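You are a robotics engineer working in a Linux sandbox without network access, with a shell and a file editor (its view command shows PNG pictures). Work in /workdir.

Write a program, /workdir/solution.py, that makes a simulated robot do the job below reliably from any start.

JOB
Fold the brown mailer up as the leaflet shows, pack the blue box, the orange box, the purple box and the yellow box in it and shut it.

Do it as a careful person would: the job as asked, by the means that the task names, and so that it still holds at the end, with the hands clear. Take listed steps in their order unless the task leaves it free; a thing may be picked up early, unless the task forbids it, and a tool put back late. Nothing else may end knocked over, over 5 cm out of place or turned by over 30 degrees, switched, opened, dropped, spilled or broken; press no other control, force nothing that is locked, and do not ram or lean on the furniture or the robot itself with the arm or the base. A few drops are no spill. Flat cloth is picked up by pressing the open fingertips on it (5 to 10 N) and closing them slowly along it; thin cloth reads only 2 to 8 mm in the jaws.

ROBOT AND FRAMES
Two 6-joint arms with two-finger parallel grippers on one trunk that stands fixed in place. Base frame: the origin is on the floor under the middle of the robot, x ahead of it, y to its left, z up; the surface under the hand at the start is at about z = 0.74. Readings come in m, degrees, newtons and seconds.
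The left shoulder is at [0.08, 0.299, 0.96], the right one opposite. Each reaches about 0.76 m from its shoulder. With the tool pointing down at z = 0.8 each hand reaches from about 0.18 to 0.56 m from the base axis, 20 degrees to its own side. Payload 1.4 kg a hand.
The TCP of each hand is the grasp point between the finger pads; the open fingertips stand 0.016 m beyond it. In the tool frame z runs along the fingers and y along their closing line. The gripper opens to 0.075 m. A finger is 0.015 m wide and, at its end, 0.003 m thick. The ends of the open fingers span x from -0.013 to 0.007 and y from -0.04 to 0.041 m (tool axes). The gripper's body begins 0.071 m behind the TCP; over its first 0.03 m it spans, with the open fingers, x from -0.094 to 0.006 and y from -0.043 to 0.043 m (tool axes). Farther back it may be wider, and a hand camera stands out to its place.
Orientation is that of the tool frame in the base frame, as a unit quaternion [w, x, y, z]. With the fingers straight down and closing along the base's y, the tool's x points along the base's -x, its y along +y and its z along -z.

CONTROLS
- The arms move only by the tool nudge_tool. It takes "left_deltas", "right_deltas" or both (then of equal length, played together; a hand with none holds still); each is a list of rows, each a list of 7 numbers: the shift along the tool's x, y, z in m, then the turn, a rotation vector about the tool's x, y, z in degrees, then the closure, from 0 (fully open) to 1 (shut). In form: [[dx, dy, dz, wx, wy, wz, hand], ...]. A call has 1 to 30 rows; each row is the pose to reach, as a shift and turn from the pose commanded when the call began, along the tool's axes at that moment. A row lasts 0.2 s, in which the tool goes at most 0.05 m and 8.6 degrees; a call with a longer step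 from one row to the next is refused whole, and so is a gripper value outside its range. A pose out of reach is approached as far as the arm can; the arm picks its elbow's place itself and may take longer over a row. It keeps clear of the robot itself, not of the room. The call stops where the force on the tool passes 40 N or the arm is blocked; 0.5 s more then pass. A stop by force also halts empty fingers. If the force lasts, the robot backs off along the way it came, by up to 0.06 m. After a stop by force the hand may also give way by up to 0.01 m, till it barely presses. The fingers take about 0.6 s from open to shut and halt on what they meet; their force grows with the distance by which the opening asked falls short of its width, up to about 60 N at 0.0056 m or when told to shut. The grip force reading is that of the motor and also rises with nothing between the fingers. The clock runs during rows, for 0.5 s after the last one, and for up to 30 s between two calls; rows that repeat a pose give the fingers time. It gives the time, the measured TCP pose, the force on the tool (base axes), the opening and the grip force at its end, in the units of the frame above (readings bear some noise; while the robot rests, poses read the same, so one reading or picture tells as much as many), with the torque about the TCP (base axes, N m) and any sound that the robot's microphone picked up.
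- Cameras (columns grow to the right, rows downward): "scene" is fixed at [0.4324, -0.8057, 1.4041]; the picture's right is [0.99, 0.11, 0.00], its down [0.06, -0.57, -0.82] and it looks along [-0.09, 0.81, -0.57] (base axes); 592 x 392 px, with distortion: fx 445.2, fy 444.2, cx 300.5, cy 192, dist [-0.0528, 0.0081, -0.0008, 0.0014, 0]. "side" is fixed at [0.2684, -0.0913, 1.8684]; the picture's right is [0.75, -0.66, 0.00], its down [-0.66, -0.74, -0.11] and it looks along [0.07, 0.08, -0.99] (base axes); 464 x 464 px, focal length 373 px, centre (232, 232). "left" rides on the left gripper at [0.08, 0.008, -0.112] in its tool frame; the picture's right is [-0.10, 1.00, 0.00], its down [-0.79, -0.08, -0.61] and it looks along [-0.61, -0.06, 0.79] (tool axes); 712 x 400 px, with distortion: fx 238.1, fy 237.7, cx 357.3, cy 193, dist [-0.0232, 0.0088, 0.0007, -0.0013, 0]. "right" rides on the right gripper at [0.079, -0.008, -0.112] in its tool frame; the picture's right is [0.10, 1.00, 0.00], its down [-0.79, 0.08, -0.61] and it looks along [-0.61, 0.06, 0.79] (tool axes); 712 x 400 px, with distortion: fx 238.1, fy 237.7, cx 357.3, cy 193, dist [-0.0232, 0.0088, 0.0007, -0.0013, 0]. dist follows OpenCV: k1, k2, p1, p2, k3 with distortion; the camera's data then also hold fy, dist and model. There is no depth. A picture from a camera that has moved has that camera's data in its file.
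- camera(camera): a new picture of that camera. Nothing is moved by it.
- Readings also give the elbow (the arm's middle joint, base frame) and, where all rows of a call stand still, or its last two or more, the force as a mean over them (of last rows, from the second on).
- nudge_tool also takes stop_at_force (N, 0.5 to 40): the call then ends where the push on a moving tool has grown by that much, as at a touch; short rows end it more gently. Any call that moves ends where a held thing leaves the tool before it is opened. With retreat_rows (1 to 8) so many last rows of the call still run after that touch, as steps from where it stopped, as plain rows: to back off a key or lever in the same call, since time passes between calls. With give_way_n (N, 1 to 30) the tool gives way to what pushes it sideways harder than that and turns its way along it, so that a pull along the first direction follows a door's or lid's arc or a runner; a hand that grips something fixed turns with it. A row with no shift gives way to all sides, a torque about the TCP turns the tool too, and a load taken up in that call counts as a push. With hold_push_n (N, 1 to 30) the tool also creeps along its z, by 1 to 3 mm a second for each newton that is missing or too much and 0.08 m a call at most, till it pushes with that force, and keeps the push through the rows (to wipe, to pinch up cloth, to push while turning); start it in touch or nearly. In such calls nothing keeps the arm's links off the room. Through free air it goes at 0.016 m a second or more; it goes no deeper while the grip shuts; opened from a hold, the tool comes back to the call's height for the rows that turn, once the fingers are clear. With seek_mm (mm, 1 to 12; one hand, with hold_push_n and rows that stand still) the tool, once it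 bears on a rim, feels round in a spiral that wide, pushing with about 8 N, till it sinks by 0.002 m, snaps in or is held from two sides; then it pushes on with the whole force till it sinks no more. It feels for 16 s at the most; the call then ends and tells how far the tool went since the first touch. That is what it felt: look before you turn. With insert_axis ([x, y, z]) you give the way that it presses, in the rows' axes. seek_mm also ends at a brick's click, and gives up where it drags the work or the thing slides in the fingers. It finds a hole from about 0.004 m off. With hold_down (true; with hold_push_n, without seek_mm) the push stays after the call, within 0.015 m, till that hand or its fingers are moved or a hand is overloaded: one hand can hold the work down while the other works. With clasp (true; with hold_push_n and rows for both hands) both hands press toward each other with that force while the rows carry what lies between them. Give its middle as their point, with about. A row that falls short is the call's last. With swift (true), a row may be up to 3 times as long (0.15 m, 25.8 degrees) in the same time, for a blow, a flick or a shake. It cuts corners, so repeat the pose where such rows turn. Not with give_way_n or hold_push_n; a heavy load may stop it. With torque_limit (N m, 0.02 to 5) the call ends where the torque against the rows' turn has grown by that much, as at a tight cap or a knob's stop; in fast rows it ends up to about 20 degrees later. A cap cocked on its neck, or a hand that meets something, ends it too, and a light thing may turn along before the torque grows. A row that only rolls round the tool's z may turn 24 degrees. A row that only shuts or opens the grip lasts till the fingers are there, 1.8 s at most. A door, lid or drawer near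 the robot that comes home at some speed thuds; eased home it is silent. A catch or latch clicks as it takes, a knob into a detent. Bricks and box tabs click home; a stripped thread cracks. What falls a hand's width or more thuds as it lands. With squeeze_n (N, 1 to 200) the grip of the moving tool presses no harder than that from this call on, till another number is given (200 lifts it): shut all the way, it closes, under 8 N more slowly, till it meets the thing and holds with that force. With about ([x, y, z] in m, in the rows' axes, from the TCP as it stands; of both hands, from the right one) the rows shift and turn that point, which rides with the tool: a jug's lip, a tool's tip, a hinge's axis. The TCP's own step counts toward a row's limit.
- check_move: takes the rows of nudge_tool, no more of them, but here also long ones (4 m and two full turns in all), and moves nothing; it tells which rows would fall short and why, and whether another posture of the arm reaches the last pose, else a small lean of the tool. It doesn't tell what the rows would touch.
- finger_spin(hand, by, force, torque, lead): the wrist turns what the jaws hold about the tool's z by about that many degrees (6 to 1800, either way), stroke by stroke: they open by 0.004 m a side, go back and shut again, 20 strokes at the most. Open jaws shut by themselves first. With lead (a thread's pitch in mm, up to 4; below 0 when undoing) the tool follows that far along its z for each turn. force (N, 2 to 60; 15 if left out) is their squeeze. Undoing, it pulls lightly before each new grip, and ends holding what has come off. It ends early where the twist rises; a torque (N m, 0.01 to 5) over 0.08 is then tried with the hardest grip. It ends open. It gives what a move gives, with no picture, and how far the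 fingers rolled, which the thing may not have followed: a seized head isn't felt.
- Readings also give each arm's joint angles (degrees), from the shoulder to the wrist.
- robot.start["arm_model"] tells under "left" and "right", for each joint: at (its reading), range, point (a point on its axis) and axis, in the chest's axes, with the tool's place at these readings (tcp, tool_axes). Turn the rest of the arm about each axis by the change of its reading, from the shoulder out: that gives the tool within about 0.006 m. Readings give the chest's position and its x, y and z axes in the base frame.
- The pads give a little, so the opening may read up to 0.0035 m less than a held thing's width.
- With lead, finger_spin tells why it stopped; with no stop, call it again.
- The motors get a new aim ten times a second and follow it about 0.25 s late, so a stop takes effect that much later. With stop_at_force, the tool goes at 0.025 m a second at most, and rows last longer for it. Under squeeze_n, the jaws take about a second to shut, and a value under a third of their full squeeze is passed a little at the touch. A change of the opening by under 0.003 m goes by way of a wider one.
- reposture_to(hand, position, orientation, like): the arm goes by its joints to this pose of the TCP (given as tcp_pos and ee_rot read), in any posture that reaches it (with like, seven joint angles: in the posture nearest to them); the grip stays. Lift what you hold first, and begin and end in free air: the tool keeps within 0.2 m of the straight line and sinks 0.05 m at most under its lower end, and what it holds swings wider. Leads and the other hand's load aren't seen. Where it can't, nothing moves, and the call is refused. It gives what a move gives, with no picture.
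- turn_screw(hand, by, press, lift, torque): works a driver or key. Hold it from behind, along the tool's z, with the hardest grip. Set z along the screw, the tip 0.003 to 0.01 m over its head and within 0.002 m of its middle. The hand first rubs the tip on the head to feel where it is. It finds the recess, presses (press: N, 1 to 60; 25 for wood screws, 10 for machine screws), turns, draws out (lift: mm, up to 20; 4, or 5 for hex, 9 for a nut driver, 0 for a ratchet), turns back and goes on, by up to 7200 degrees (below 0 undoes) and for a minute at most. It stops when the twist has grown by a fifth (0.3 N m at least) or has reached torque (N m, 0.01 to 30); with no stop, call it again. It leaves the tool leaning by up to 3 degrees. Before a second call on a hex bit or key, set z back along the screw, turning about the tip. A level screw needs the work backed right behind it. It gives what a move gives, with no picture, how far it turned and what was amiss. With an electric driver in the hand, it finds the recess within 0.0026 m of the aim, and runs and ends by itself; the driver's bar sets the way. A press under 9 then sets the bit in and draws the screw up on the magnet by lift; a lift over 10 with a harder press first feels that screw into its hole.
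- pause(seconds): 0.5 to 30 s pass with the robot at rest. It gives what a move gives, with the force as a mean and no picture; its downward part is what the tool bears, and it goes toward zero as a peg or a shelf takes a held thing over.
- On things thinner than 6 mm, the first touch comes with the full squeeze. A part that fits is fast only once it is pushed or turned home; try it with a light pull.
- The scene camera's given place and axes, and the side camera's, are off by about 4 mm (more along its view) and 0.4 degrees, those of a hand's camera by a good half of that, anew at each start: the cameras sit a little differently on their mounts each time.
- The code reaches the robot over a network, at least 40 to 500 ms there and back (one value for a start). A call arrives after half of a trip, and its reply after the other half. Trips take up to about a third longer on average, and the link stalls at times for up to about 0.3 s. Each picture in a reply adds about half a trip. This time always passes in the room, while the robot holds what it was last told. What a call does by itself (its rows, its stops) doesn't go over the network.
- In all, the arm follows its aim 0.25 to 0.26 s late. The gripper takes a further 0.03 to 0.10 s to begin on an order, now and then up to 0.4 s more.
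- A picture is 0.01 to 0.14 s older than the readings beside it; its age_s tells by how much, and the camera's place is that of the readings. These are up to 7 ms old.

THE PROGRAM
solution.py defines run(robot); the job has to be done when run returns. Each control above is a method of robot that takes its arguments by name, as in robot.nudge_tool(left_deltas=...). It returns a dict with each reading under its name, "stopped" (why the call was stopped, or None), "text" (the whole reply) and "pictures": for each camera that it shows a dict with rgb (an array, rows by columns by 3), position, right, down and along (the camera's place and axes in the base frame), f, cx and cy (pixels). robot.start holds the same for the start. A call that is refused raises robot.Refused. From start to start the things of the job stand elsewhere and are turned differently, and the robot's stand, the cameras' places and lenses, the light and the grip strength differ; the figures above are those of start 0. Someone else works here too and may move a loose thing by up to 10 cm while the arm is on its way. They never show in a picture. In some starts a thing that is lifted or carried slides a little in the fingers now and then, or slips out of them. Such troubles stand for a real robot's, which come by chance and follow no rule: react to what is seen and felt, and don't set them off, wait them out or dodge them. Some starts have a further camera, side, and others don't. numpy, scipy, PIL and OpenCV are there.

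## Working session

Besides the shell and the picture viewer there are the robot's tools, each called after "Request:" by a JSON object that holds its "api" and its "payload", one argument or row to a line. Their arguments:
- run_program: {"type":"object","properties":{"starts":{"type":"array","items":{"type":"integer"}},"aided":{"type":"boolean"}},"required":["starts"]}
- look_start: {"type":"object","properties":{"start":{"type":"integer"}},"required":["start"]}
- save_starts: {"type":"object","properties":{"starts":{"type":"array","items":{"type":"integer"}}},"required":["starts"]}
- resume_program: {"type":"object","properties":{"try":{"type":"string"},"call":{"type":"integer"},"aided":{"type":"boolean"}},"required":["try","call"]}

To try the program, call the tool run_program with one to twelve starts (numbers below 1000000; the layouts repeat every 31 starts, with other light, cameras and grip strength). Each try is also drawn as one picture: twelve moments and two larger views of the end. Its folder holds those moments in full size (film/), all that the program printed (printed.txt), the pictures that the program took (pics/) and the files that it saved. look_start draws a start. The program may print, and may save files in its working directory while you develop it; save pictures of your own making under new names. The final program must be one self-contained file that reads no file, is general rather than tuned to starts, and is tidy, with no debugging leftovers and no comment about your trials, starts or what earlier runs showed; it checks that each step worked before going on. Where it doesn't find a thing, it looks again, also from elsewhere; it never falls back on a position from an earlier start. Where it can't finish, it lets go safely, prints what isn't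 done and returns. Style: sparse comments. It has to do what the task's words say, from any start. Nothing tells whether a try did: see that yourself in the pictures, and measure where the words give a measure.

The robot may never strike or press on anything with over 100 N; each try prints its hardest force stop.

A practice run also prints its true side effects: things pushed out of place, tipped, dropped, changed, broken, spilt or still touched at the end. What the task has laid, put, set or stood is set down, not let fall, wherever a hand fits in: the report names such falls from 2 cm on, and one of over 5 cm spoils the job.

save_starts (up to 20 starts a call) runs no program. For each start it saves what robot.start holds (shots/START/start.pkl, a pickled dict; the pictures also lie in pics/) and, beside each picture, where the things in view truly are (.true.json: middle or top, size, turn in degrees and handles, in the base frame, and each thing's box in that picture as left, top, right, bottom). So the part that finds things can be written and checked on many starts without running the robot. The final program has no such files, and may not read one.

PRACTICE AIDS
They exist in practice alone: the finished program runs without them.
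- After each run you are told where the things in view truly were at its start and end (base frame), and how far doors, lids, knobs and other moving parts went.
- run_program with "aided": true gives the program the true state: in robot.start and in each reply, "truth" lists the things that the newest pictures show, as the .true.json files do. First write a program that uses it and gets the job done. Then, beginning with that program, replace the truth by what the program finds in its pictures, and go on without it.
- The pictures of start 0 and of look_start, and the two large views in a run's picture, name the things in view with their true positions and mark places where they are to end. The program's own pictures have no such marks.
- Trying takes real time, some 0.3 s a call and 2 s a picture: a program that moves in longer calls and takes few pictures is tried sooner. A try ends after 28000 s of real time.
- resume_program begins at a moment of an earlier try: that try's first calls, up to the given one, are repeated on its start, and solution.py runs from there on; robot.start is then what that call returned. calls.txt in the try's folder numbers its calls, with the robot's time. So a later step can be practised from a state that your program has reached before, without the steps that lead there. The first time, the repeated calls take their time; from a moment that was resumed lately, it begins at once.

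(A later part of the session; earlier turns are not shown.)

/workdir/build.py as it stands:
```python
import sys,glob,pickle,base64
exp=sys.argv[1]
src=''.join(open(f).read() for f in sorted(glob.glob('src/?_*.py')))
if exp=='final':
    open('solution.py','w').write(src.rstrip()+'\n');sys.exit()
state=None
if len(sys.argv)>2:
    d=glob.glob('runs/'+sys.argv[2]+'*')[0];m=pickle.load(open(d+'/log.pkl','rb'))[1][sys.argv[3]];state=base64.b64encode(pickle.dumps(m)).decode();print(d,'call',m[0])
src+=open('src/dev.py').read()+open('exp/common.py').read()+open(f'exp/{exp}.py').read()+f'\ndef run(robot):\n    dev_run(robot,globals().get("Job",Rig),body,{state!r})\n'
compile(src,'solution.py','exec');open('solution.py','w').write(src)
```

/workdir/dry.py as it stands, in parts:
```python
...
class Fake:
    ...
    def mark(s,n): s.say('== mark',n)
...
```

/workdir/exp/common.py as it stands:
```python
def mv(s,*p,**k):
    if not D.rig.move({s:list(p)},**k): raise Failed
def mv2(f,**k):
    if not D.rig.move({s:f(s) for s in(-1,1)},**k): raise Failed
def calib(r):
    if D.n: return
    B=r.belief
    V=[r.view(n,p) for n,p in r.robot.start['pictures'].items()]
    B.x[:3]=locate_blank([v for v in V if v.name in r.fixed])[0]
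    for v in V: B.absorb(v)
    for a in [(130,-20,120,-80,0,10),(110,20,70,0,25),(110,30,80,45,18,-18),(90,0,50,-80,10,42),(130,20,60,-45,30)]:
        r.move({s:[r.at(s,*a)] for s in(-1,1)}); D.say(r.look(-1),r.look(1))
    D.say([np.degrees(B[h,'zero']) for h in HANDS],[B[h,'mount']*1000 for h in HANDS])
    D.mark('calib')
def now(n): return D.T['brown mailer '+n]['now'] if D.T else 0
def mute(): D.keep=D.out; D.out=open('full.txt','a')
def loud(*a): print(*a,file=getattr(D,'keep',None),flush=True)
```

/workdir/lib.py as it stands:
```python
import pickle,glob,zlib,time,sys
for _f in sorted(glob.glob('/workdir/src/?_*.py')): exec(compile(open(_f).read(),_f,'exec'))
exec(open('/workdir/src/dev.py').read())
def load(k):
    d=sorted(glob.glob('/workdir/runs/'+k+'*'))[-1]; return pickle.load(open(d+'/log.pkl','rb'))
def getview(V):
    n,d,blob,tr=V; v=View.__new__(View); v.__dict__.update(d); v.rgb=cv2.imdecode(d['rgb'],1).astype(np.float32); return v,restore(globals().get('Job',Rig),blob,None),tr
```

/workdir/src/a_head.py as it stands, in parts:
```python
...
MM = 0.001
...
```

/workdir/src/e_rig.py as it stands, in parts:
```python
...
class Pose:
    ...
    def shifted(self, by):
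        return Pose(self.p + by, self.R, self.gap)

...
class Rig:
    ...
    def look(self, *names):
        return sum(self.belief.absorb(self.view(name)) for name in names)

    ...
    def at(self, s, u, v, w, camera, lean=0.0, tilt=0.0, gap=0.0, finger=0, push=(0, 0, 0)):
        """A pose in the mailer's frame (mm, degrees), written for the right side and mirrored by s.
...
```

Request:
{"api": "resume_program", "payload": {
  "try": "021_start23",
  "call": 15,
  "aided": true
}}

```text
start 23: the program ran to its end; ended at 244 s after 78 calls; force stops 1, the hardest at 40 N; side effects: sm box is still touched; picture: runs/023_start23/film.png
truly, at the start (base frame, m): brown mailer middle [0.471, 0.045, 0.741], turned -92.0 degrees; blue box middle [0.462, 0.346, 0.757], turned -92.0 degrees; brown mailer inside top [0.475, 0.044, 0.743], turned -92.0 degrees; orange box middle [0.62, 0.262, 0.754], turned 72.0 degrees; purple box middle [0.554, -0.219, 0.754], turned -12.0 degrees; yellow box middle [0.661, -0.149, 0.751], turned -161.0 degrees; brown mailer left inner wall middle [0.477, 0.237, 0.741], turned to 0.0 degrees (shut 90.0, open 0.0); brown mailer right inner wall middle [0.465, -0.148, 0.741], turned to 0.0 degrees (shut 90.0, open 0.0); brown mailer left front ear middle [0.392, 0.172, 0.741], turned to -0.0 degrees (shut 90.0, open 0.0); brown mailer left wall top middle [0.476, 0.206, 0.741], turned to 0.0 degrees (shut 90.0, open 0.0); brown mailer right wall top middle [0.466, -0.117, 0.741], turned to 0.0 degrees (shut 90.0, open 0.0); brown mailer right front ear middle [0.384, -0.078, 0.741], turned to -0.0 degrees (shut 90.0, open 0.0); brown mailer left outer wall middle [0.475, 0.175, 0.741], turned to -0.0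 degrees (shut 90.0, open 0.0)
truly, at the end (base frame, m): brown mailer middle [0.481, 0.044, 0.741], turned -96.0 degrees; blue box middle [0.462, 0.346, 0.757], turned -92.0 degrees; brown mailer inside top [0.485, 0.043, 0.743], turned -96.0 degrees; orange box middle [0.62, 0.262, 0.754], turned 72.0 degrees; purple box middle [0.554, -0.219, 0.754], turned -12.0 degrees; yellow box middle [0.661, -0.149, 0.751], turned -161.0 degrees; brown mailer front wall middle [0.398, 0.052, 0.742], turned to 0.2 degrees (shut 90.0, open 0.0); brown mailer right outer wall middle [0.468, -0.087, 0.742], turned to 0.8 degrees (shut 90.0, open 0.0); brown mailer left front ear middle [0.412, 0.176, 0.742], turned to 0.0 degrees (shut 90.0, open 0.0); brown mailer back wall middle [0.565, 0.035, 0.742], turned to 0.1 degrees (shut 90.0, open 0.0); brown mailer right back ear middle [0.551, -0.089, 0.742], turned to 0.3 degrees (shut 90.0, open 0.0); brown mailer right wall top middle [0.464, -0.117, 0.742], turned to -0.1 degrees (shut 90.0, open 0.0); brown mailer right front ear middle [0.386, -0.072, 0.742], turned to 0.1 degrees (shut 90.0, open 0.0); brown mailer left outer wall middle [0.495, 0.174, 0.742], turned to 0.4 degrees (shut 90.0, open 0.0); brown mailer right inner wall middle [0.461, -0.147, 0.743], turned to -0.0 degrees (shut 90.0, open 0.0); brown mailer left wall top middle [0.498, 0.205, 0.742], turned to -0.1 degrees (shut 90.0, open 0.0)
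truly, parts that move: brown mailer left inner wall turns from 90 (shut) to 0 (open) degrees: 0 at the start, 0 to 0 on the way, 0 at the end; brown mailer right inner wall turns from 90 (shut) to 0 (open) degrees: 0 at the start, 0 to 0 on the way, -0 at the end; brown mailer left front ear turns from 90 (shut) to 0 (open) degrees: -0 at the start, -0 to -0 on the way, 0 at the end; brown mailer left wall top turns from 90 (shut) to 0 (open) degrees: 0 at the start, -0.1 to 0 on the way, -0.1 at the end; brown mailer right wall top turns from 90 (shut) to 0 (open) degrees: 0 at the start, -0.1 to 0 on the way, -0.1 at the end; brown mailer right front ear turns from 90 (shut) to 0 (open) degrees: -0 at the start, -0 to 0.2 on the way, 0.1 at the end; brown mailer left outer wall turns from 90 (shut) to 0 (open) degrees: -0 at the start, -0 to 0.4 on the way, 0.4 at the end; brown mailer right outer wall turns from 90 (shut) to 0 (open) degrees: -0 at the start, -0 to 0.9 on the way, 0.8 at the end
```

```bash
cd /workdir && ./lg 0;  head -9 runs/023*/full.txt | cut -c1-230
```

```text
16 L(-46 -121 25.1)e(-1 1 -1)F(2 3 -1)g44 M(12 0 1 y-2) 
   pic#0 left 
18 R(36 16 6.7)e(1 -6 -3)F(2 -4 1)g65 
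19 R(36 18 9.8)e(1 -4 4)F(1 -3 21)g65 
   pic#1 scene 
== mark pre 20 real 13
6 10 12 True 0.0/3.6 2.2/7.6 2.2/7.6
6 10 22 True 0.2/4.2 1.0/33.1 1.0/41.4
6 10 35 True -0.0/7.1 -0.0/43.8 -0.0/44.3
6 25 12 True 0.0/4.8 3.2/8.2 4.0/8.7
6 25 22 True 0.1/5.3 0.9/49.5 0.9/51.0
6 25 35 True 0.5/4.4 0.5/50.2 0.5/51.7
9 10 12 False 0.0/3.9
9 10 22 True 0.0/5.7 0.0/64.1 0.0/63.9
9 10 35 True 0.1/6.0 0.0/61.7 0.0/62.7
9 25 12 True 0.2/5.2 0.8/45.8 0.8/67.5
9 25 22 True 0.0/44.2 0.0/69.0 0.0/69.8
9 25 35 True 0.0/47.5 0.0/74.5 0.0/74.9
12 10 12 True 0.0/17.8 0.0/23.6 0.0/23.6
12 10 22 False
12 10 35 True 0.2/47.6 0.2/72.3 0.2/72.3
12 25 12 True 0.2/53.9 0.2/78.3 0.2/78.8
12 25 22 True 0.2/57.9 0.2/86.8 0.2/87.4
12 25 35 True 0.2/60.3 0.2/87.7 0.2/87.7
21 L(-49 -110 3.4)e(-4 1 2)F(-3 -9 0)g44 
22 L(-50 -110 7.4)e(-5 1 -2)F(0 -7 -3)g44 F2
23 L(-50 -110 7.4)e(-5 1 -2)F(0 -7 -2)g44 F2
24 L(-46 -112 4.0)e(-1 3 1)F(1 3 -1)g44 F1
25 L(-48 -110 4.0)e(-3 2 3)F(-3 -9 2)g44 M(13 1 1 y-2) 
26 L(-31 -73 30.5)e(14 38 21)F(0 1 -3)g44 F1
27 L(-28 -65 38.2)e(17 45 29)F(1 0 -1)g44 F1
28 L(-42 -109 7.5)e(3 6 4)F(1 2 0)g44 
29 L(-46 -109 6.7)e(-1 3 6)F(-2 -10 5)g44 
```

```bash
cd /workdir && cat >> exp/common.py <<'E'
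def pin(r,s,u,v,N=18,cam=0,lean=35,gap=65):
    h=lambda w,N=0: r.at(s,u,v,w,cam,lean,0,gap,push=(0,0,-N))
    mv(s,h(40),h(12)); mv(s,h(3),h(6,N),step=4)
def unpin(r,s,up=40):
    g=r.arm[s].goal; mv(s,g.shifted(0*Z),g.shifted(up*MM*Z),step=15)
E
cat > exp/e14.py <<'E'
def inner(r,s):
    mv(s,r.at(s,230,0,70,-90,10,10,40))
    pin(r,-s,-60,0)
    f=lambda u,w,H=0,F=0,t=8: r.at(s,u,0,w,-90,10,t,50,1,push=(-H,0,F))
    mv(s,f(226,20)); r.look(s)
    mv(s,f(226,6),f(226,-1),f(226,1,0,-3),f(218,1,5,-3),f(218,1,4,0),step=4)
    mv(s,f(214,28,4.5,.5),step=7)
    mv(s,f(211,30,9,-2,15),step=7)
    mv(s,f(195,44,7,-1,25),step=7)
    mv(s,f(168,45,4,0,25),f(150,38,3,-1,25),step=7)
    mv(s,f(170,45),f(200,45),f(225,45),f(225,75),step=12)
def body(r):
    mv(1,r.at(1,80,0,60,0,30,0,65))
    inner(r,-1); unpin(r,1,70); mv(1,r.at(1,150,0,80,-45,20,0,50)); mv(-1,r.at(-1,100,0,80,0,30,0,50))
    inner(r,1); D.mark('inners')
E
python3 dry.py e14 .387 -.039 -90;python3 build.py e14 013 placed
```

```text
4 pin:20 table 13
17 pin:20 table -1
== mark inners
24 calls
runs/013_start16 call 28
```

Request:
{"api": "resume_program", "payload": {
  "try": "013_start16",
  "call": 28,
  "aided": true
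}}

```text
start 16: the program ran to its end; ended at 102 s after 26 calls; force stops 0; side effects: sm box is still touched; picture: runs/024_start16/film.png
truly, at the start (base frame, m): brown mailer middle [0.4, -0.049, 0.741], turned -89.0 degrees; blue box middle [0.457, 0.328, 0.757], turned 102.0 degrees; brown mailer inside top [0.404, -0.049, 0.743], turned -89.0 degrees; orange box middle [0.673, 0.11, 0.754], turned -122.0 degrees; purple box middle [0.667, -0.241, 0.754], turned -167.0 degrees; yellow box middle [0.552, -0.227, 0.751], turned 33.0 degrees; brown mailer right front ear middle [0.32, -0.175, 0.741], turned to -0.0 degrees (shut 90.0, open 0.0); brown mailer right outer wall middle [0.402, -0.18, 0.741], turned to 0.0 degrees (shut 90.0, open 0.0); brown mailer right wall top middle [0.403, -0.211, 0.741], turned to 0.0 degrees (shut 90.0, open 0.0); brown mailer front wall middle [0.316, -0.05, 0.741], turned to -0.0 degrees (shut 90.0, open 0.0); brown mailer right inner wall middle [0.403, -0.241, 0.741], turned to 0.0 degrees (shut 90.0, open 0.0); brown mailer right back ear middle [0.485, -0.172, 0.741], turned to 0.0 degrees (shut 90.0, open 0.0); brown mailer back wall middle [0.484, -0.047, 0.741], turned to -0.0 degrees (shut 90.0, open 0.0); brown mailer left front ear middle [0.315, 0.074, 0.741], turned to -0.0 degrees (shut 90.0, open 0.0); brown mailer left outer wall middle [0.398, 0.082, 0.741], turned to -0.0 degrees (shut 90.0, open 0.0); brown mailer right lid wing middle [0.57, -0.158, 0.741], turned to 0.0 degrees (shut 90.0, open 0.0)
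truly, at the end (base frame, m): brown mailer middle [0.384, -0.036, 0.741], turned -89.0 degrees; blue box middle [0.457, 0.328, 0.757], turned 102.0 degrees; brown mailer inside top [0.388, -0.036, 0.743], turned -89.0 degrees; orange box middle [0.673, 0.11, 0.754], turned -122.0 degrees; purple box middle [0.667, -0.241, 0.754], turned -167.0 degrees; yellow box middle [0.552, -0.227, 0.751], turned 33.0 degrees; brown mailer right inner wall middle [0.386, -0.213, 0.767], turned to 58.0 degrees (shut 90.0, open 0.0); brown mailer right outer wall middle [0.385, -0.167, 0.742], turned to 1.0 degrees (shut 90.0, open 0.0); brown mailer front wall middle [0.3, -0.037, 0.742], turned to 0.5 degrees (shut 90.0, open 0.0); brown mailer right wall top middle [0.386, -0.198, 0.743], turned to 4.6 degrees (shut 90.0, open 0.0); brown mailer back wall middle [0.468, -0.035, 0.741], turned to 0.0 degrees (shut 90.0, open 0.0); brown mailer right front ear middle [0.303, -0.162, 0.742], turned to 0.3 degrees (shut 90.0, open 0.0); brown mailer right back ear middle [0.468, -0.159, 0.742], turned to 0.3 degrees (shut 90.0, open 0.0); brown mailer lid middle [0.55, -0.034, 0.742], turned to -0.0 degrees (shut 90.0, open 0.0); brown mailer left outer wall middle [0.382, 0.095, 0.742], turned to 0.9 degrees (shut 90.0, open 0.0); brown mailer right lid wing middle [0.553, -0.146, 0.742], turned to 0.3 degrees (shut 90.0, open 0.0)
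truly, parts that move: brown mailer right front ear turns from 90 (shut) to 0 (open) degrees: -0 at the start, -0 to 0.3 on the way, 0.3 at the end; brown mailer right outer wall turns from 90 (shut) to 0 (open) degrees: 0 at the start, 0 to 7.5 on the way, 1 at the end; brown mailer right wall top turns from 90 (shut) to 0 (open) degrees: 0 at the start, 0 to 16.4 on the way, 4.6 at the end; brown mailer front wall turns from 90 (shut) to 0 (open) degrees: -0 at the start, -0 to 0.6 on the way, 0.5 at the end; brown mailer right inner wall turns from 90 (shut) to 0 (open) degrees: 0 at the start, 0 to 114.4 on the way, 58 at the end; brown mailer right back ear turns from 90 (shut) to 0 (open) degrees: 0 at the start, 0 to 0.3 on the way, 0.3 at the end; brown mailer back wall turns from 90 (shut) to 0 (open) degrees: -0 at the start, -0 to -0 on the way, 0 at the end; brown mailer left front ear turns from 90 (shut) to 0 (open) degrees: -0 at the start, -0 to 0.1 on the way, 0.1 at the end
```

```bash
cd /workdir && ./lg 0
```

```text
29 R(80 0 56.8)e(0 0 -3)F(-1 2 -1)g65 M(-3 -4 2 y0) F1 lo1
30 L(-229 0 70.3)e(1 0 0)F(1 5 0)g40 F1 lo1
31 R(-59 -1 13.8)e(1 -1 2)F(0 -1 2)g65 F1 lo1
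32 R(-60 -3 5.8)e(0 -3 0)F(-1 1 17)g65 F1 lo1
33 L(-225 0 19.5)e(1 0 0)F(-1 0 2)g50 F1 lo1
   pic#0 left F1 lo1
35 L(-219 -3 0.4)e(-1 -3 -1)F(-4 -3 1)g50 F1 lo1
36 L(-215 -2 27.0)e(-1 -2 -1)F(-5 -1 -2)g50 F1 li6 lo8 lt7
37 L(-211 -2 28.9)e(0 -2 -1)F(-8 -1 3)g50 F1 li16 lt16
38 L(-179 -1 49.0)e(16 -1 5)F(-2 2 0)g50 F1 li42 lo10 lt19
39 L(-144 -1 39.8)e(6 -1 2)F(-4 -1 2)g50 F1 li101 lo6 lt21
40 L(-226 -1 74.6)e(-1 -1 0)F(1 1 -1)g50 F1 li51 lo1 lt8
41 R(-60 -1 71.6)e(0 -1 -4)F(-2 2 -3)g65 F1 li51 lo1 lt8
42 R(152 0 78.9)e(2 0 -1)F(0 4 0)g50 li51 lo1 lt8
43 L(-101 -1 80.9)e(-1 -1 1)F(-3 -4 0)g50 li51 lo1 lt8
44 R(228 0 70.4)e(-2 0 0)F(-1 -2 1)g41 li51 lo1 lt8
45 L(58 -3 12.7)e(-2 -3 1)F(-3 -2 1)g65 F1 lo1
46 L(57 -4 9.4)e(-3 -4 3)F(-1 -1 20)g65 F1 lo1
47 R(225 0 19.6)e(-1 0 0)F(1 0 2)g50 F1 lo1
   pic#1 right F1 lo1
49 R(219 -4 -0.4)e(1 -4 -1)F(5 -3 0)g50 F1 lo1
50 R(215 -4 27.3)e(1 -4 -1)F(5 -1 -1)g50 lo1 ri7 ro8 rt7
51 R(211 -3 30.0)e(0 -3 0)F(7 3 2)g50 lo1 ri17 rt16
52 R(181 -3 52.2)e(-14 -3 8)F(2 -1 0)g50 lo1 ri60 rt16
53 R(134 -3 43.7)e(-16 -3 6)F(1 1 3)g50 lo1 ri114 rt14
54 R(226 -2 73.1)e(1 -2 -2)F(0 1 -2)g50 lo1 ri58 ro1 rt5
== mark inners 54 real 67
== mark end 54 real 67
```

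```bash
cd /workdir; ls; ls src exp; wc -l src/*.py exp/*.py; cat src/a_head.py src/e_rig.py
```

```text
build.py
dry.py
exp
fit0.py
fit1.py
fit2.py
fit3.py
fit4.py
fm
full.txt
geo.py
lg
lib.py
mont.py
pics
rect.py
runs
sh.py
shots
solution.py
src
start0
t1.py
t_loc.py
t_top.py
v
exp:
common.py
e1.py
e10.py
e11.py
e12.py
e13.py
e14.py
e2.py
e3.py
e4.py
e5.py
e6.py
e7.py
e8.py
e9.py

src:
a_head.py
b_chain.py
base0.py
c_model.py
d_vision.py
dev.py
e_rig.py
kin0.py
   51 src/a_head.py
   61 src/b_chain.py
   49 src/base0.py
  104 src/c_model.py
  214 src/d_vision.py
   73 src/dev.py
  144 src/e_rig.py
   29 src/kin0.py
   22 exp/common.py
   21 exp/e1.py
   20 exp/e10.py
   18 exp/e11.py
   15 exp/e12.py
   17 exp/e13.py
   15 exp/e14.py
   27 exp/e2.py
   25 exp/e3.py
   14 exp/e4.py
   14 exp/e5.py
   13 exp/e6.py
   11 exp/e7.py
   19 exp/e8.py
   11 exp/e9.py
  987 total
"""Folds a roll-end mailer from its flat blank, packs four boxes in it and shuts it."""
import cv2
import numpy as np
from scipy.spatial.transform import Rotation

TABLE = 0.74
X, Y, Z = np.eye(3)
MM = 0.001


class Failed(Exception):
    pass


def vec(*v):
    return np.array(v if len(v) > 1 else v[0], float)


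def unit(v):
    v = np.asarray(v, float)
    return v / (np.linalg.norm(v, axis=-1, keepdims=True) + 1e-12)


def cross(a, b):
    return a[..., [1, 2, 0]] * b[..., [2, 0, 1]] - a[..., [2, 0, 1]] * b[..., [1, 2, 0]]


def expm(w):
    return cv2.Rodrigues(np.asarray(w, float))[0]


def logm(R):
    return Rotation.from_matrix(R).as_rotvec()


def turn(axis, degrees):
    return expm(np.radians(degrees) * axis)


def sin(degrees):
    return np.sin(np.radians(degrees))


def cos(degrees):
    return np.cos(np.radians(degrees))


def wrap(degrees, period=360):
    return (degrees + period / 2) % period - period / 2


# ---------------------------------------------------------------- moving

OPEN = 75.0
SIDE_NAME = {-1: "left", 1: "right"}


class Pose:
    """Place of the fingertips' middle, the tool's axes, the opening in mm and the push that the tool exerts."""

    def __init__(self, p, R, gap=0.0, push=np.zeros(6)):
        self.p, self.R, self.gap, self.push = p, R, gap, push

    def toward(self, other, share):
        return Pose(self.p + share * (other.p - self.p), self.R @ expm(share * logm(self.R.T @ other.R)),
                    self.gap + share * (other.gap - self.gap), self.push + share * (other.push - self.push))

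    def shifted(self, by):
        return Pose(self.p + by, self.R, self.gap)

    def opened(self, gap):
        return Pose(self.p, self.R, gap)


def attitude(camera, lean=0.0, tilt=0.0):
    """Fingers down, the camera at a bearing; the hand leans toward it and tilts to the left of it."""
    return turn(Z, camera) @ turn(X, -tilt) @ turn(Y, lean) @ np.diag([1.0, -1, -1])


class Arm:
    def __init__(self, name, belief, reply):
        self.name, self.belief, self.chain = name, belief, belief.chains[name]
        self.read(reply)
        self.adopt()

    def read(self, reply):
        self.q = np.radians(reply[self.name + "_joint angles"])[self.chain.used]
        self.gap = reply[self.name + "_finger_gap"] / MM
        self.force = vec(reply[self.name + "_contact_force"])

    def adopt(self):
        """Takes the present pose as the commanded one."""
        self.aim, self.sent, self.way = self.q, self.q, np.zeros(6)
        self.goal = self.pose()

    def slack(self):
        return np.clip((self.sent - self.q) / DRAG * 1.5, -1, 1)

    def pose(self):
        lag = self.sent - self.q
        flex = SAG * STIFFNESS * (lag - np.clip(lag, -DRAG, DRAG))
        q = self.q + self.belief.joint_error(self.name, self.q) - PLAY * self.slack() - flex
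        return Pose(*self.chain.fk(q)[:2], self.gap)

    def solve(self, pose, seed):
        error = self.belief.joint_error(self.name, seed)
        margin = np.radians([2, 2, 10, 2, 2, 2])
        q, miss = self.chain.ik(pose.p, pose.R, seed + error,
                                self.chain.low + margin + error, self.chain.high - margin + error)
        return q - error, miss

    def rows_between(self, a, b, step, swing):
        p, _, axes, points = self.chain.fk(self.aim)
        give = self.chain.yielding(self.aim, b.push - a.push) @ cross(axes, p - points)
        return (max(np.linalg.norm(b.p - a.p) / MM / step, np.degrees(np.linalg.norm(logm(a.R.T @ b.R))) / swing)
                + np.linalg.norm(give) / 0.012)

    def rows(self, poses):
        """Rows for nudge_tool that lead each joint by as much as friction and push hold it back."""
        p0, R0 = self.chain.fk(self.sent)[:2]
        rows, self.miss = [], 0
        for pose in poses:
            q, miss = self.solve(pose, self.aim)
            self.miss = max(self.miss, miss)
            self.way = np.clip(self.way + (q - self.aim) / np.radians(0.2), -1, 1)
            self.aim, self.goal = q, pose
            self.sent = q + (DRAG + PLAY) * self.way + self.chain.yielding(q, pose.push)
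            p, R = self.chain.fk(self.sent)[:2]
            row = np.r_[R0.T @ (p - R @ TIP - p0 + R0 @ TIP), np.degrees(logm(R0.T @ R)),
                        np.clip(1 - pose.gap / OPEN, 0, 1)]
            rows.append([float(value) for value in row])
        return rows


class Rig:
    """The two arms and the cameras. Side -1 is the left, +1 the right."""

    def __init__(self, robot):
        self.robot = robot
        start = robot.start
        self.belief = Belief({hand: Chain(start["arm_model"][hand], vec(start["chest position"]),
                                          start["chest axes"]) for hand in HANDS})
        self.arm = {s: Arm(name, self.belief, start) for s, name in SIDE_NAME.items()}
        self.fixed = [name for name in ("scene", "side") if name in start["pictures"]]
        self.heard = ""

    def view(self, name, picture=None):
        name = SIDE_NAME.get(name, name)
        picture = picture or self.robot.camera(camera=name)["pictures"][name]
        for arm in self.arm.values():
            if arm.name == name:
                return View(name, picture, arm.q, arm.slack())
        return View(name, picture)

    def look(self, *names):
        return sum(self.belief.absorb(self.view(name)) for name in names)

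    def move(self, ways, step=30.0, swing=6.0, wait=0, **options):
        """Leads the hands together through their poses, by up to step mm and swing degrees a row."""
        paths = {s: [self.arm[s].goal] for s in ways}
        for i in range(max(map(len, ways.values()))):
            legs = {s: (paths[s][-1], way[min(i, len(way) - 1)]) for s, way in ways.items()}
            count = int(max(self.arm[s].rows_between(*legs[s], step, swing) for s in legs)) + 1
            for s, (a, b) in legs.items():
                paths[s] += [a.toward(b, (k + 1) / count) for k in range(count)]
        paths = {s: path[1:] + path[-1:] * wait for s, path in paths.items()}
        for first in range(0, max(map(len, paths.values())), 30):
            rows = {SIDE_NAME[s] + "_deltas": self.arm[s].rows(path[first:first + 30])
                    for s, path in paths.items()}
            reply = self.robot.nudge_tool(**rows, **options)
            self.heard += reply["text"]
            for arm in self.arm.values():
                arm.read(reply)
            if reply["stopped"] or "as far as the arm can" in reply["text"]:
                for arm in self.arm.values():
                    arm.adopt()
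                return False
        return True

    def at(self, s, u, v, w, camera, lean=0.0, tilt=0.0, gap=0.0, finger=0, push=(0, 0, 0)):
        """A pose in the mailer's frame (mm, degrees), written for the right side and mirrored by s.

        With finger 1 the point is the tip of the finger that a positive tilt lowers, with -1 the other's."""
        x, y, yaw = self.belief["pose"]
        frame = expm(Z * yaw)
        R = frame @ attitude(90 + s * (camera - 90), lean, s * tilt)
        lever, force = -R[:, 1] * s * finger * gap / 2 * MM, frame @ (vec(push) * [s, 1, 1])
        return Pose(vec(x, y, TABLE) + frame @ vec(s * u, v, w) * MM - lever, R, gap,
                    np.r_[force, cross(lever, force)])

    def local(self, p):
        x, y, yaw = self.belief["pose"]
        return expm(Z * yaw).T @ (p - vec(x, y, TABLE)) / MM
```

```bash
cd /workdir; cat src/b_chain.py src/c_model.py src/d_vision.py
```

```text
# ---------------------------------------------------------------- arm model

TIP = vec(0, 0, 0.016)
SAG = np.radians([0, 0.07, 0.05, 0.35, 0.4, 0])    # gear flex per N m
PLAY = np.radians([0.18, 0, 0, 0, 0.08, 0.08])     # backlash that gravity doesn't take up
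DRAG = np.radians([0.25, 0.55, 0.55, 0.45, 0.42, 0.43])    # lag from friction
STIFFNESS = vec(80, 80, 80, 10, 10, 10)
USUAL_LOAD = vec(0, 9, 5, 0.7, 0, 0)


class Chain:
    """Kinematics of one arm up to the middle of its fingertips."""

    def __init__(self, model, chest, chest_axes):
        C = vec(chest_axes).T
        self.used = [i for i, a in enumerate(model["axis"]) if np.linalg.norm(a) > 0.5]
        self.axis = unit(vec(model["axis"])[self.used] @ C.T)
        self.point = vec(model["point"])[self.used] @ C.T + chest
        self.at = np.radians(model["at"])[self.used]
        self.low, self.high = np.radians(model["range"])[self.used].T
        self.R = Rotation.from_matrix(C @ vec(model["tool_axes"]).T).as_matrix()
        self.tip = C @ vec(model["tcp"]) + chest + self.R @ TIP

    def fk(self, q):
        R, t = np.eye(3), np.zeros(3)
        axes, points = np.empty((6, 3)), np.empty((6, 3))
        for i, angle in enumerate(q - self.at):
            axes[i], points[i] = R @ self.axis[i], R @ self.point[i] + t
            R = R @ expm(self.axis[i] * angle)
            t = points[i] - R @ self.point[i]
        return R @ self.tip + t, R @ self.R, axes, points

    def ik(self, p, R, q, low=None, high=None):
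        low, high = (self.low, self.high) if low is None else (low, high)
        q = np.clip(q, low, high)
        for _ in range(40):
            p0, R0, axes, points = self.fk(q)
            miss = np.r_[p - p0, 0.05 * logm(R @ R0.T)]
            J = np.r_[cross(axes, p0 - points).T, 0.05 * axes.T]
            for _ in range(2):
                step = np.linalg.solve(J.T @ J + 1e-6 * np.eye(6), J.T @ miss)
                J[:, ((q <= low) & (step < 0)) | ((q >= high) & (step > 0))] = 0
            size = abs(step).max()
            if size < 1e-4:
                break
            q = np.clip(q + step * min(1, 0.3 / size), low, high)
        return q, np.linalg.norm(miss)

    def yielding(self, q, push):
        p, _, axes, points = self.fk(q)
        return (cross(axes, p - points) @ push[:3] + axes @ push[3:]) * (1 / STIFFNESS + SAG)

    def load(self, q):
        p, R, axes, at = self.fk(q)
        mass = vec(0, 1.4, 1.0, 0.45, 0.4, 0.7)
        where = vec(at[0], (at[1] + at[2]) / 2, (at[2] + at[3]) / 2, at[4], at[5],
                    p + R @ vec(-0.044, 0, -0.106))
        moment = vec([mass[j:] @ (where[j:] - at[j]) for j in range(6)])
        return 9.8 * (cross(moment, -Z) * axes).sum(1) - USUAL_LOAD


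# ---------------------------------------------------------------- mailer model
# The mailer's frame, in mm: x to its right, y toward its lid, z up from the table.

CARD = 3.0
HALF_DEPTH, HALF_WIDTH, HEIGHT, LID = 56.5, 103.2, 55.0, 109.8


def mirrored(half):
    return half + [(-u, v) for u, v in half[::-1]]


def cut_panels():
    """name: (parent, point of its crease, axis of its crease, outline when flat)"""
    panels = {
        "base": (None, (0, 0), X, mirrored([(103.2, -56.5), (103.2, 56.5)])),
        "front": ("base", (0, -56.5), -X, mirrored(
            [(4, -101), (9, -105), (11, -111.5), (101, -111.5), (101, -56.5)])),
        "back": ("base", (0, 56.5), X, mirrored([(101, 56.5), (101, 111.5)])),
        "lid": ("back", (0, 111.5), X, mirrored([(93, 111.5), (93, 221.3)])),
        "flap": ("lid", (0, 221.3), X, mirrored(
            [(87.5, 221.3), (87.5, 250), (86, 257.5), (82, 263.6), (76, 267.7), (68.5, 269.2)])),
    }
    ear = [(100, 59.3), (149, 59.3), (152, 62.3), (152, 93.7), (127.5, 107.6), (100, 109.3)]
    for s in (-1, 1):
        for name, parent, u, outline in (
                ("front ear", "front", 100, [(u, -v) for u, v in ear[::-1]]),
                ("back ear", "back", 100, ear),
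                ("outer", "base", 103.2, [(103.2, -57.5), (158.3, -57.5), (158.3, 57.5), (103.2, 57.5)]),
                ("top", ("outer", s), 158.3, [(158.3, -53.3), (165.2, -53.3), (165.2, 53.3), (158.3, 53.3)]),
                ("inner", ("top", s), 165.2, [(165.2, -53.3), (218, -50.2), (218, 50.2), (165.2, 53.3)]),
                ("wing", "lid", 91.8, [(91.8, 114), (103, 117), (113, 124), (122, 134), (130, 146),
                                       (138, 160), (138, 197.5), (91.8, 214)])):
            panels[name, s] = (parent, (s * u, 0), -s * Y, [(s * u, v) for u, v in outline][::s])
    return panels


PANELS = cut_panels()
NAMES = list(PANELS)
INDEX = {name: i for i, name in enumerate(NAMES)}
PARENT = [INDEX.get(panel[0], -1) for panel in PANELS.values()]
PIVOT = vec([(*panel[1], CARD / 2) for panel in PANELS.values()]) * MM
AXIS = vec([panel[2] for panel in PANELS.values()])
OUTLINE = [vec(panel[3]) for panel in PANELS.values()]


def carried_by():
    carried = np.eye(len(NAMES), dtype=bool)
    for i in range(1, len(NAMES)):
        carried[i] |= carried[PARENT[i]]
    return carried


def panel_masks():
    masks = np.zeros((len(NAMES), 600, 600), np.uint8)
    for mask, outline in zip(masks, OUTLINE):
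        cv2.fillPoly(mask, [np.round((outline + 300) * 8).astype(np.int32)], 1, shift=3)
    return masks.astype(bool)


def edge_points(step=4):
    owner, points, outward = [], [], []
    for i, outline in enumerate(OUTLINE):
        for a, b in zip(outline, np.roll(outline, -1, 0)):
            count = int(np.linalg.norm(b - a) / step)
            for p in [a + (b - a) * (k + 0.5) / count for k in range(count)]:
                if not (abs(p[0]) > 217 and 16 < abs(p[1]) < 43):
                    owner.append(i)
                    points.append((*p, CARD / 2))
                    outward.append(unit([b[1] - a[1], a[0] - b[0], 0]))
    return np.array(owner), vec(points) * MM, vec(outward)


CARRIED = carried_by()
MASKS = panel_masks()
EDGE_OWNER, EDGE_POINT, EDGE_OUT = edge_points()


class Shape:
    """The panels' places for a pose (x, y, yaw) and crease angles in radians."""

    def __init__(self, pose, angles):
        self.R, self.t = np.empty((len(NAMES), 3, 3)), np.empty((len(NAMES), 3))
        self.R[0], self.t[0] = expm(Z * pose[2]), (pose[0], pose[1], TABLE)
        for i in range(1, len(NAMES)):
            R, t = self.R[PARENT[i]], self.t[PARENT[i]]
            self.R[i] = R @ expm(AXIS[i] * angles[i])
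            self.t[i] = t + (R - self.R[i]) @ PIVOT[i]

    def place(self, owner, points):
        return self.direct(owner, points) + self.t[owner]

    def direct(self, owner, directions):
        return np.einsum("...ij,...j->...i", self.R[owner], directions)

    def cast(self, origin, rays):
        """Distance along each ray to each panel; infinite where it misses."""
        o = np.einsum("kji,kj->ki", self.R, origin - self.t)[:, None]
        d = rays @ self.R
        reach = (CARD / 2 * MM - o[..., 2]) / (d[..., 2] + 1e-12)
        uv = np.clip((o[..., :2] + reach[..., None] * d[..., :2]) / MM + 300.5, 0, 599).astype(int)
        hit = MASKS[np.arange(len(NAMES))[:, None], uv[..., 1], uv[..., 0]]
        return np.where(hit & (reach > 0), reach, np.inf)


# ---------------------------------------------------------------- seeing

HANDS = ("left", "right")
CAMERAS = HANDS + ("scene", "side")


class View:
    """A picture and where its camera really stood."""

    def __init__(self, name, picture, q=None, slack=None):
        self.name, self.q, self.slack = name, q, slack
        self.rgb = np.asarray(picture["rgb"], np.float32)
        self.told_at = vec(picture["position"])
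        axes = vec([picture[k] for k in ("right", "down", "along")]).T
        self.told_R = Rotation.from_matrix(axes).as_matrix()
        self.at, self.R = self.told_at, self.told_R
        self.focal = vec(picture["f"], picture.get("fy", picture["f"]))
        self.centre = vec(picture["cx"], picture["cy"]) - 0.5
        self.dist = vec(picture.get("dist", np.zeros(5)))

    def project(self, points):
        c = (points - self.at) @ self.R
        x, y = np.moveaxis(c[..., :2] / np.maximum(c[..., 2:], 0.01), -1, 0)
        k1, k2, p1, p2, k3 = self.dist
        r = np.minimum(x * x + y * y, 4)
        gain = 1 + r * (k1 + r * (k2 + r * k3))
        return np.stack([x * gain + 2 * p1 * x * y + p2 * (r + 2 * x * x),
                         y * gain + 2 * p2 * x * y + p1 * (r + 2 * y * y)], -1) * self.focal + self.centre

    def shows(self, points, margin=4):
        px = self.project(points)
        size = vec(self.rgb.shape[1::-1])
        return ((points - self.at) @ self.R[:, 2] > 0.02) & ((px > margin) & (px < size - 1 - margin)).all(-1)

    def colours(self, px):
        px = np.clip(px, -9, 2000).astype(np.float32)
        return cv2.remap(self.rgb, px[..., 0], px[..., 1], cv2.INTER_LINEAR)


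def warmth(rgb):
    """Above zero on card, well below on the green table, about zero on grey."""
    r, g, b = np.moveaxis(rgb, -1, 0)
    return (r - 0.6 * g - 0.4 * b) / (r + g + 20)


class Belief:
    """Gaussian estimate of the mailer's pose and creases and of the errors of arms and cameras."""

    def __init__(self, chains):
        self.chains, self.part = chains, {}
        sigma = []
        blocks = [("pose", [0.02, 0.02, 0.1]), ("angles", [1e-4] * len(NAMES)),
                  ("jitter", np.radians([0.12, 0.08, 0.08, 0.15, 0.15, 0.15]))]
        for name in CAMERAS:
            blocks.append(((name, "bloom"), [0.5]))
            if name in HANDS:
                blocks += [((name, "zero"), np.radians([0.8, 0.8, 0.8, 2, 2, 3])),
                           ((name, "sag"), 0.5 * SAG + 1e-7),
                           ((name, "mount"), [0.002] * 3 + [0.004] * 3)]
            else:
                blocks.append(((name, "mount"), [0.005] * 3 + [0.007] * 3))
        for key, values in blocks:
            self.part[key] = np.arange(len(sigma), len(sigma) + len(values))
            sigma += list(values)
        self.prior = vec(sigma)
        self.x, self.P = np.zeros(len(sigma)), np.diag(self.prior ** 2)

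    def __getitem__(self, key):
        return self.x[self.part[key]]

    def reset(self, index, value, sigma):
        self.x[index] = value
        self.P[index, :] = 0
        self.P[:, index] = 0
        self.P[index, index] = np.square(sigma)

    def expect(self, name, degrees, spread):
        self.reset(self.part["angles"][INDEX[name]], np.radians(degrees), np.radians(spread))

    def loosen(self, mm, degrees):
        index = self.part["pose"]
        self.P[index, index] += np.square([mm * MM, mm * MM, np.radians(degrees)])

    def angle(self, name):
        return np.degrees(self["angles"][INDEX[name]])

    def spread(self, name):
        i = self.part["angles"][INDEX[name]]
        return np.degrees(np.sqrt(self.P[i, i]))

    def shape(self):
        return Shape(self["pose"], self["angles"])

    def joint_error(self, hand, q):
        return self[hand, "zero"] + (SAG + self[hand, "sag"]) * self.chains[hand].load(q)

    def seat(self, view):
        """Puts the view's camera in its estimated place; gives the twists that each unknown adds."""
        mount = self[view.name, "mount"]
        spin, slide = np.zeros((2, len(self.x), 3))
        R = np.eye(3)
        if view.name in HANDS:
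            chain = self.chains[view.name]
            p0, R0 = chain.fk(view.q)[:2]
            q = view.q + self.joint_error(view.name, view.q) - PLAY * view.slack + self["jitter"]
            p, R, axes, points = chain.fk(q)
            view.at = p + R @ (R0.T @ (view.told_at - p0) + mount[:3])
            view.R = R @ expm(mount[3:]) @ R0.T @ view.told_R
            for key, gain in (("jitter", 1), ((view.name, "zero"), 1),
                              ((view.name, "sag"), chain.load(view.q)[:, None])):
                spin[self.part[key]], slide[self.part[key]] = gain * axes, gain * cross(points, axes)
        else:
            view.at, view.R = view.told_at + mount[:3], expm(mount[3:]) @ view.told_R
        index = self.part[view.name, "mount"]
        slide[index[:3]], spin[index[3:]], slide[index[3:]] = R.T, R.T, cross(view.at, R.T)
        return spin, slide

    def contours(self, view, shape):
        """Points of the panels' edges that stand against the background."""
        owner = EDGE_OWNER
        points, outward = shape.place(owner, EDGE_POINT), shape.direct(owner, EDGE_OUT)
        normal = shape.R[owner][:, :, 2]
        across = unit(cross(cross(normal, outward), points - view.at))
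        across *= np.sign((across * outward).sum(1))[:, None]
        reach = np.linalg.norm(points - view.at, axis=1)
        seen = shape.cast(view.at, unit(points - view.at)).min(0) > reach - 0.004
        points = points + normal * (CARD / 2 * MM * np.sign((normal * across).sum(1)))[:, None]
        beside = points + across * (0.001 + 3 * reach / view.focal[0])[:, None]
        free = np.isinf(shape.cast(view.at, unit(beside - view.at)).min(0))
        keep = seen & free & view.shows(points)
        return owner[keep], points[keep], across[keep]

    def linearise(self, view):
        spin, slide = self.seat(view)
        shape = self.shape()
        owner, points, across = self.contours(view, shape)
        px = view.project(points)
        flow = np.stack([view.project(points + 1e-4 * axis) - px for axis in (X, Y, Z)], -1) / 1e-4
        along = unit(np.einsum("nij,nj->ni", flow, cross(across, points - view.at)))
        normal = along[:, ::-1] * [1, -1]
        gradient = np.einsum("ni,nij->nj", normal, flow)
        flip = np.sign((gradient * across).sum(1))[:, None]
        normal, gradient = normal * flip, gradient * flip
        moment = cross(points, gradient)
        J = -(moment @ spin.T + gradient @ slide.T)
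        J[:, self.part["pose"]] = np.c_[gradient[:, :2], cross(points - shape.t[0], gradient)[:, 2]]
        every = np.arange(len(NAMES))
        axes, pivots = shape.direct(every, AXIS), shape.place(every, PIVOT)
        J[:, self.part["angles"]] = (moment @ axes.T + gradient @ cross(pivots, axes).T) * CARRIED[owner]
        J[:, self.part[view.name, "bloom"]] = 1
        return px + normal * self[view.name, "bloom"], normal, J

    def absorb(self, view):
        """Fits the estimate to a picture; gives the number of edge points that agree."""
        self.reset(self.part["jitter"], 0, self.prior[self.part["jitter"]])
        x0, L = self.x.copy(), np.linalg.cholesky(self.P)
        for shrink in (1, 0.7, 0.45, 0.25, 0.12, 0, 0):
            px, normal, J = self.linearise(view)
            if len(px) < 8:
                self.x = x0
                return 0
            K = J @ L
            window = np.clip(3 * shrink * np.linalg.norm(K, axis=1), 2.5, 40)
            offset, found = find_edges(view, px, normal, window)
            z = np.linalg.solve(L, self.x - x0)
            target, scale = offset + K @ z, 0.25 * window
            for _ in range(4):
                weight = found / (1 + ((target - K @ z) / scale) ** 2) / (1 + scale) ** 2
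                H = np.eye(len(z)) + K.T @ (K * weight[:, None])
                z = np.linalg.solve(H, K.T @ (weight * target))
            self.x = x0 + L @ z
        self.P = L @ np.linalg.solve(H, L.T)
        self.P = (self.P + self.P.T) / 2
        self.seat(view)
        return int((found & (abs(target - K @ z) < 1)).sum())


def find_edges(view, px, normal, window):
    """Offsets along the normals to where card gives way to the table."""
    half = np.ceil(window.max()) + 4
    s = np.arange(-half, half + 0.1, 0.5)
    w = warmth(view.colours(px[:, None] + normal[:, None] * s[:, None]))
    inside, outside, s = w[:, :-12], w[:, 12:], s[6:-6]
    drop = (w[:, 4:-8] - w[:, 8:-4]) * (inside > 0.03) * (outside < -0.04) * (inside - outside > 0.12)
    score = drop * np.exp(-0.7 * (s / window[:, None]) ** 2) * (abs(s) <= window[:, None])
    best, rows = score.argmax(1), np.arange(len(px))
    near = w[rows[:, None], best[:, None] + np.arange(13)]
    share = np.clip((near - near[:, -1:]) / (near[:, :1] - near[:, -1:] + 1e-9), 0, 1)
    return s[best] + 0.5 * share.sum(1) - 3.25, score.max(1) > 0.03


def locate_blank(views):
    """Rough pose of the flat blank, by matching its outline to the table seen from above."""
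    cell = 0.006
    x, y = np.meshgrid(np.arange(-0.15, 1.0, cell), np.arange(-0.7, 0.7, cell))
    ground = np.stack([x, y, np.full_like(x, TABLE)], -1)
    evidence = np.zeros(x.shape, np.float32)
    for view in views:
        w = warmth(view.colours(view.project(ground))) * view.shows(ground)
        evidence += (w > 0.04) * 1.0 - (w < -0.04)
    best = (-np.inf, None)
    for yaw in range(0, 360, 4):
        blank = np.zeros((105, 105), np.uint8)
        for outline in OUTLINE:
            corners = outline @ turn(Z, yaw)[:2, :2].T * MM / cell + 52
            cv2.fillPoly(blank, [np.round(corners * 8).astype(np.int32)], 1, shift=3)
        ring = cv2.dilate(blank, np.ones((9, 9))) - blank
        template = (blank / blank.sum() - ring / ring.sum()).astype(np.float32)
        _, score, _, (i, j) = cv2.minMaxLoc(cv2.matchTemplate(evidence, template, cv2.TM_CCORR))
        if score > best[0]:
            best = (score, vec(x[j + 52, i + 52], y[j + 52, i + 52], np.radians(wrap(yaw))))
    return best[1], best[0] / len(views)
```

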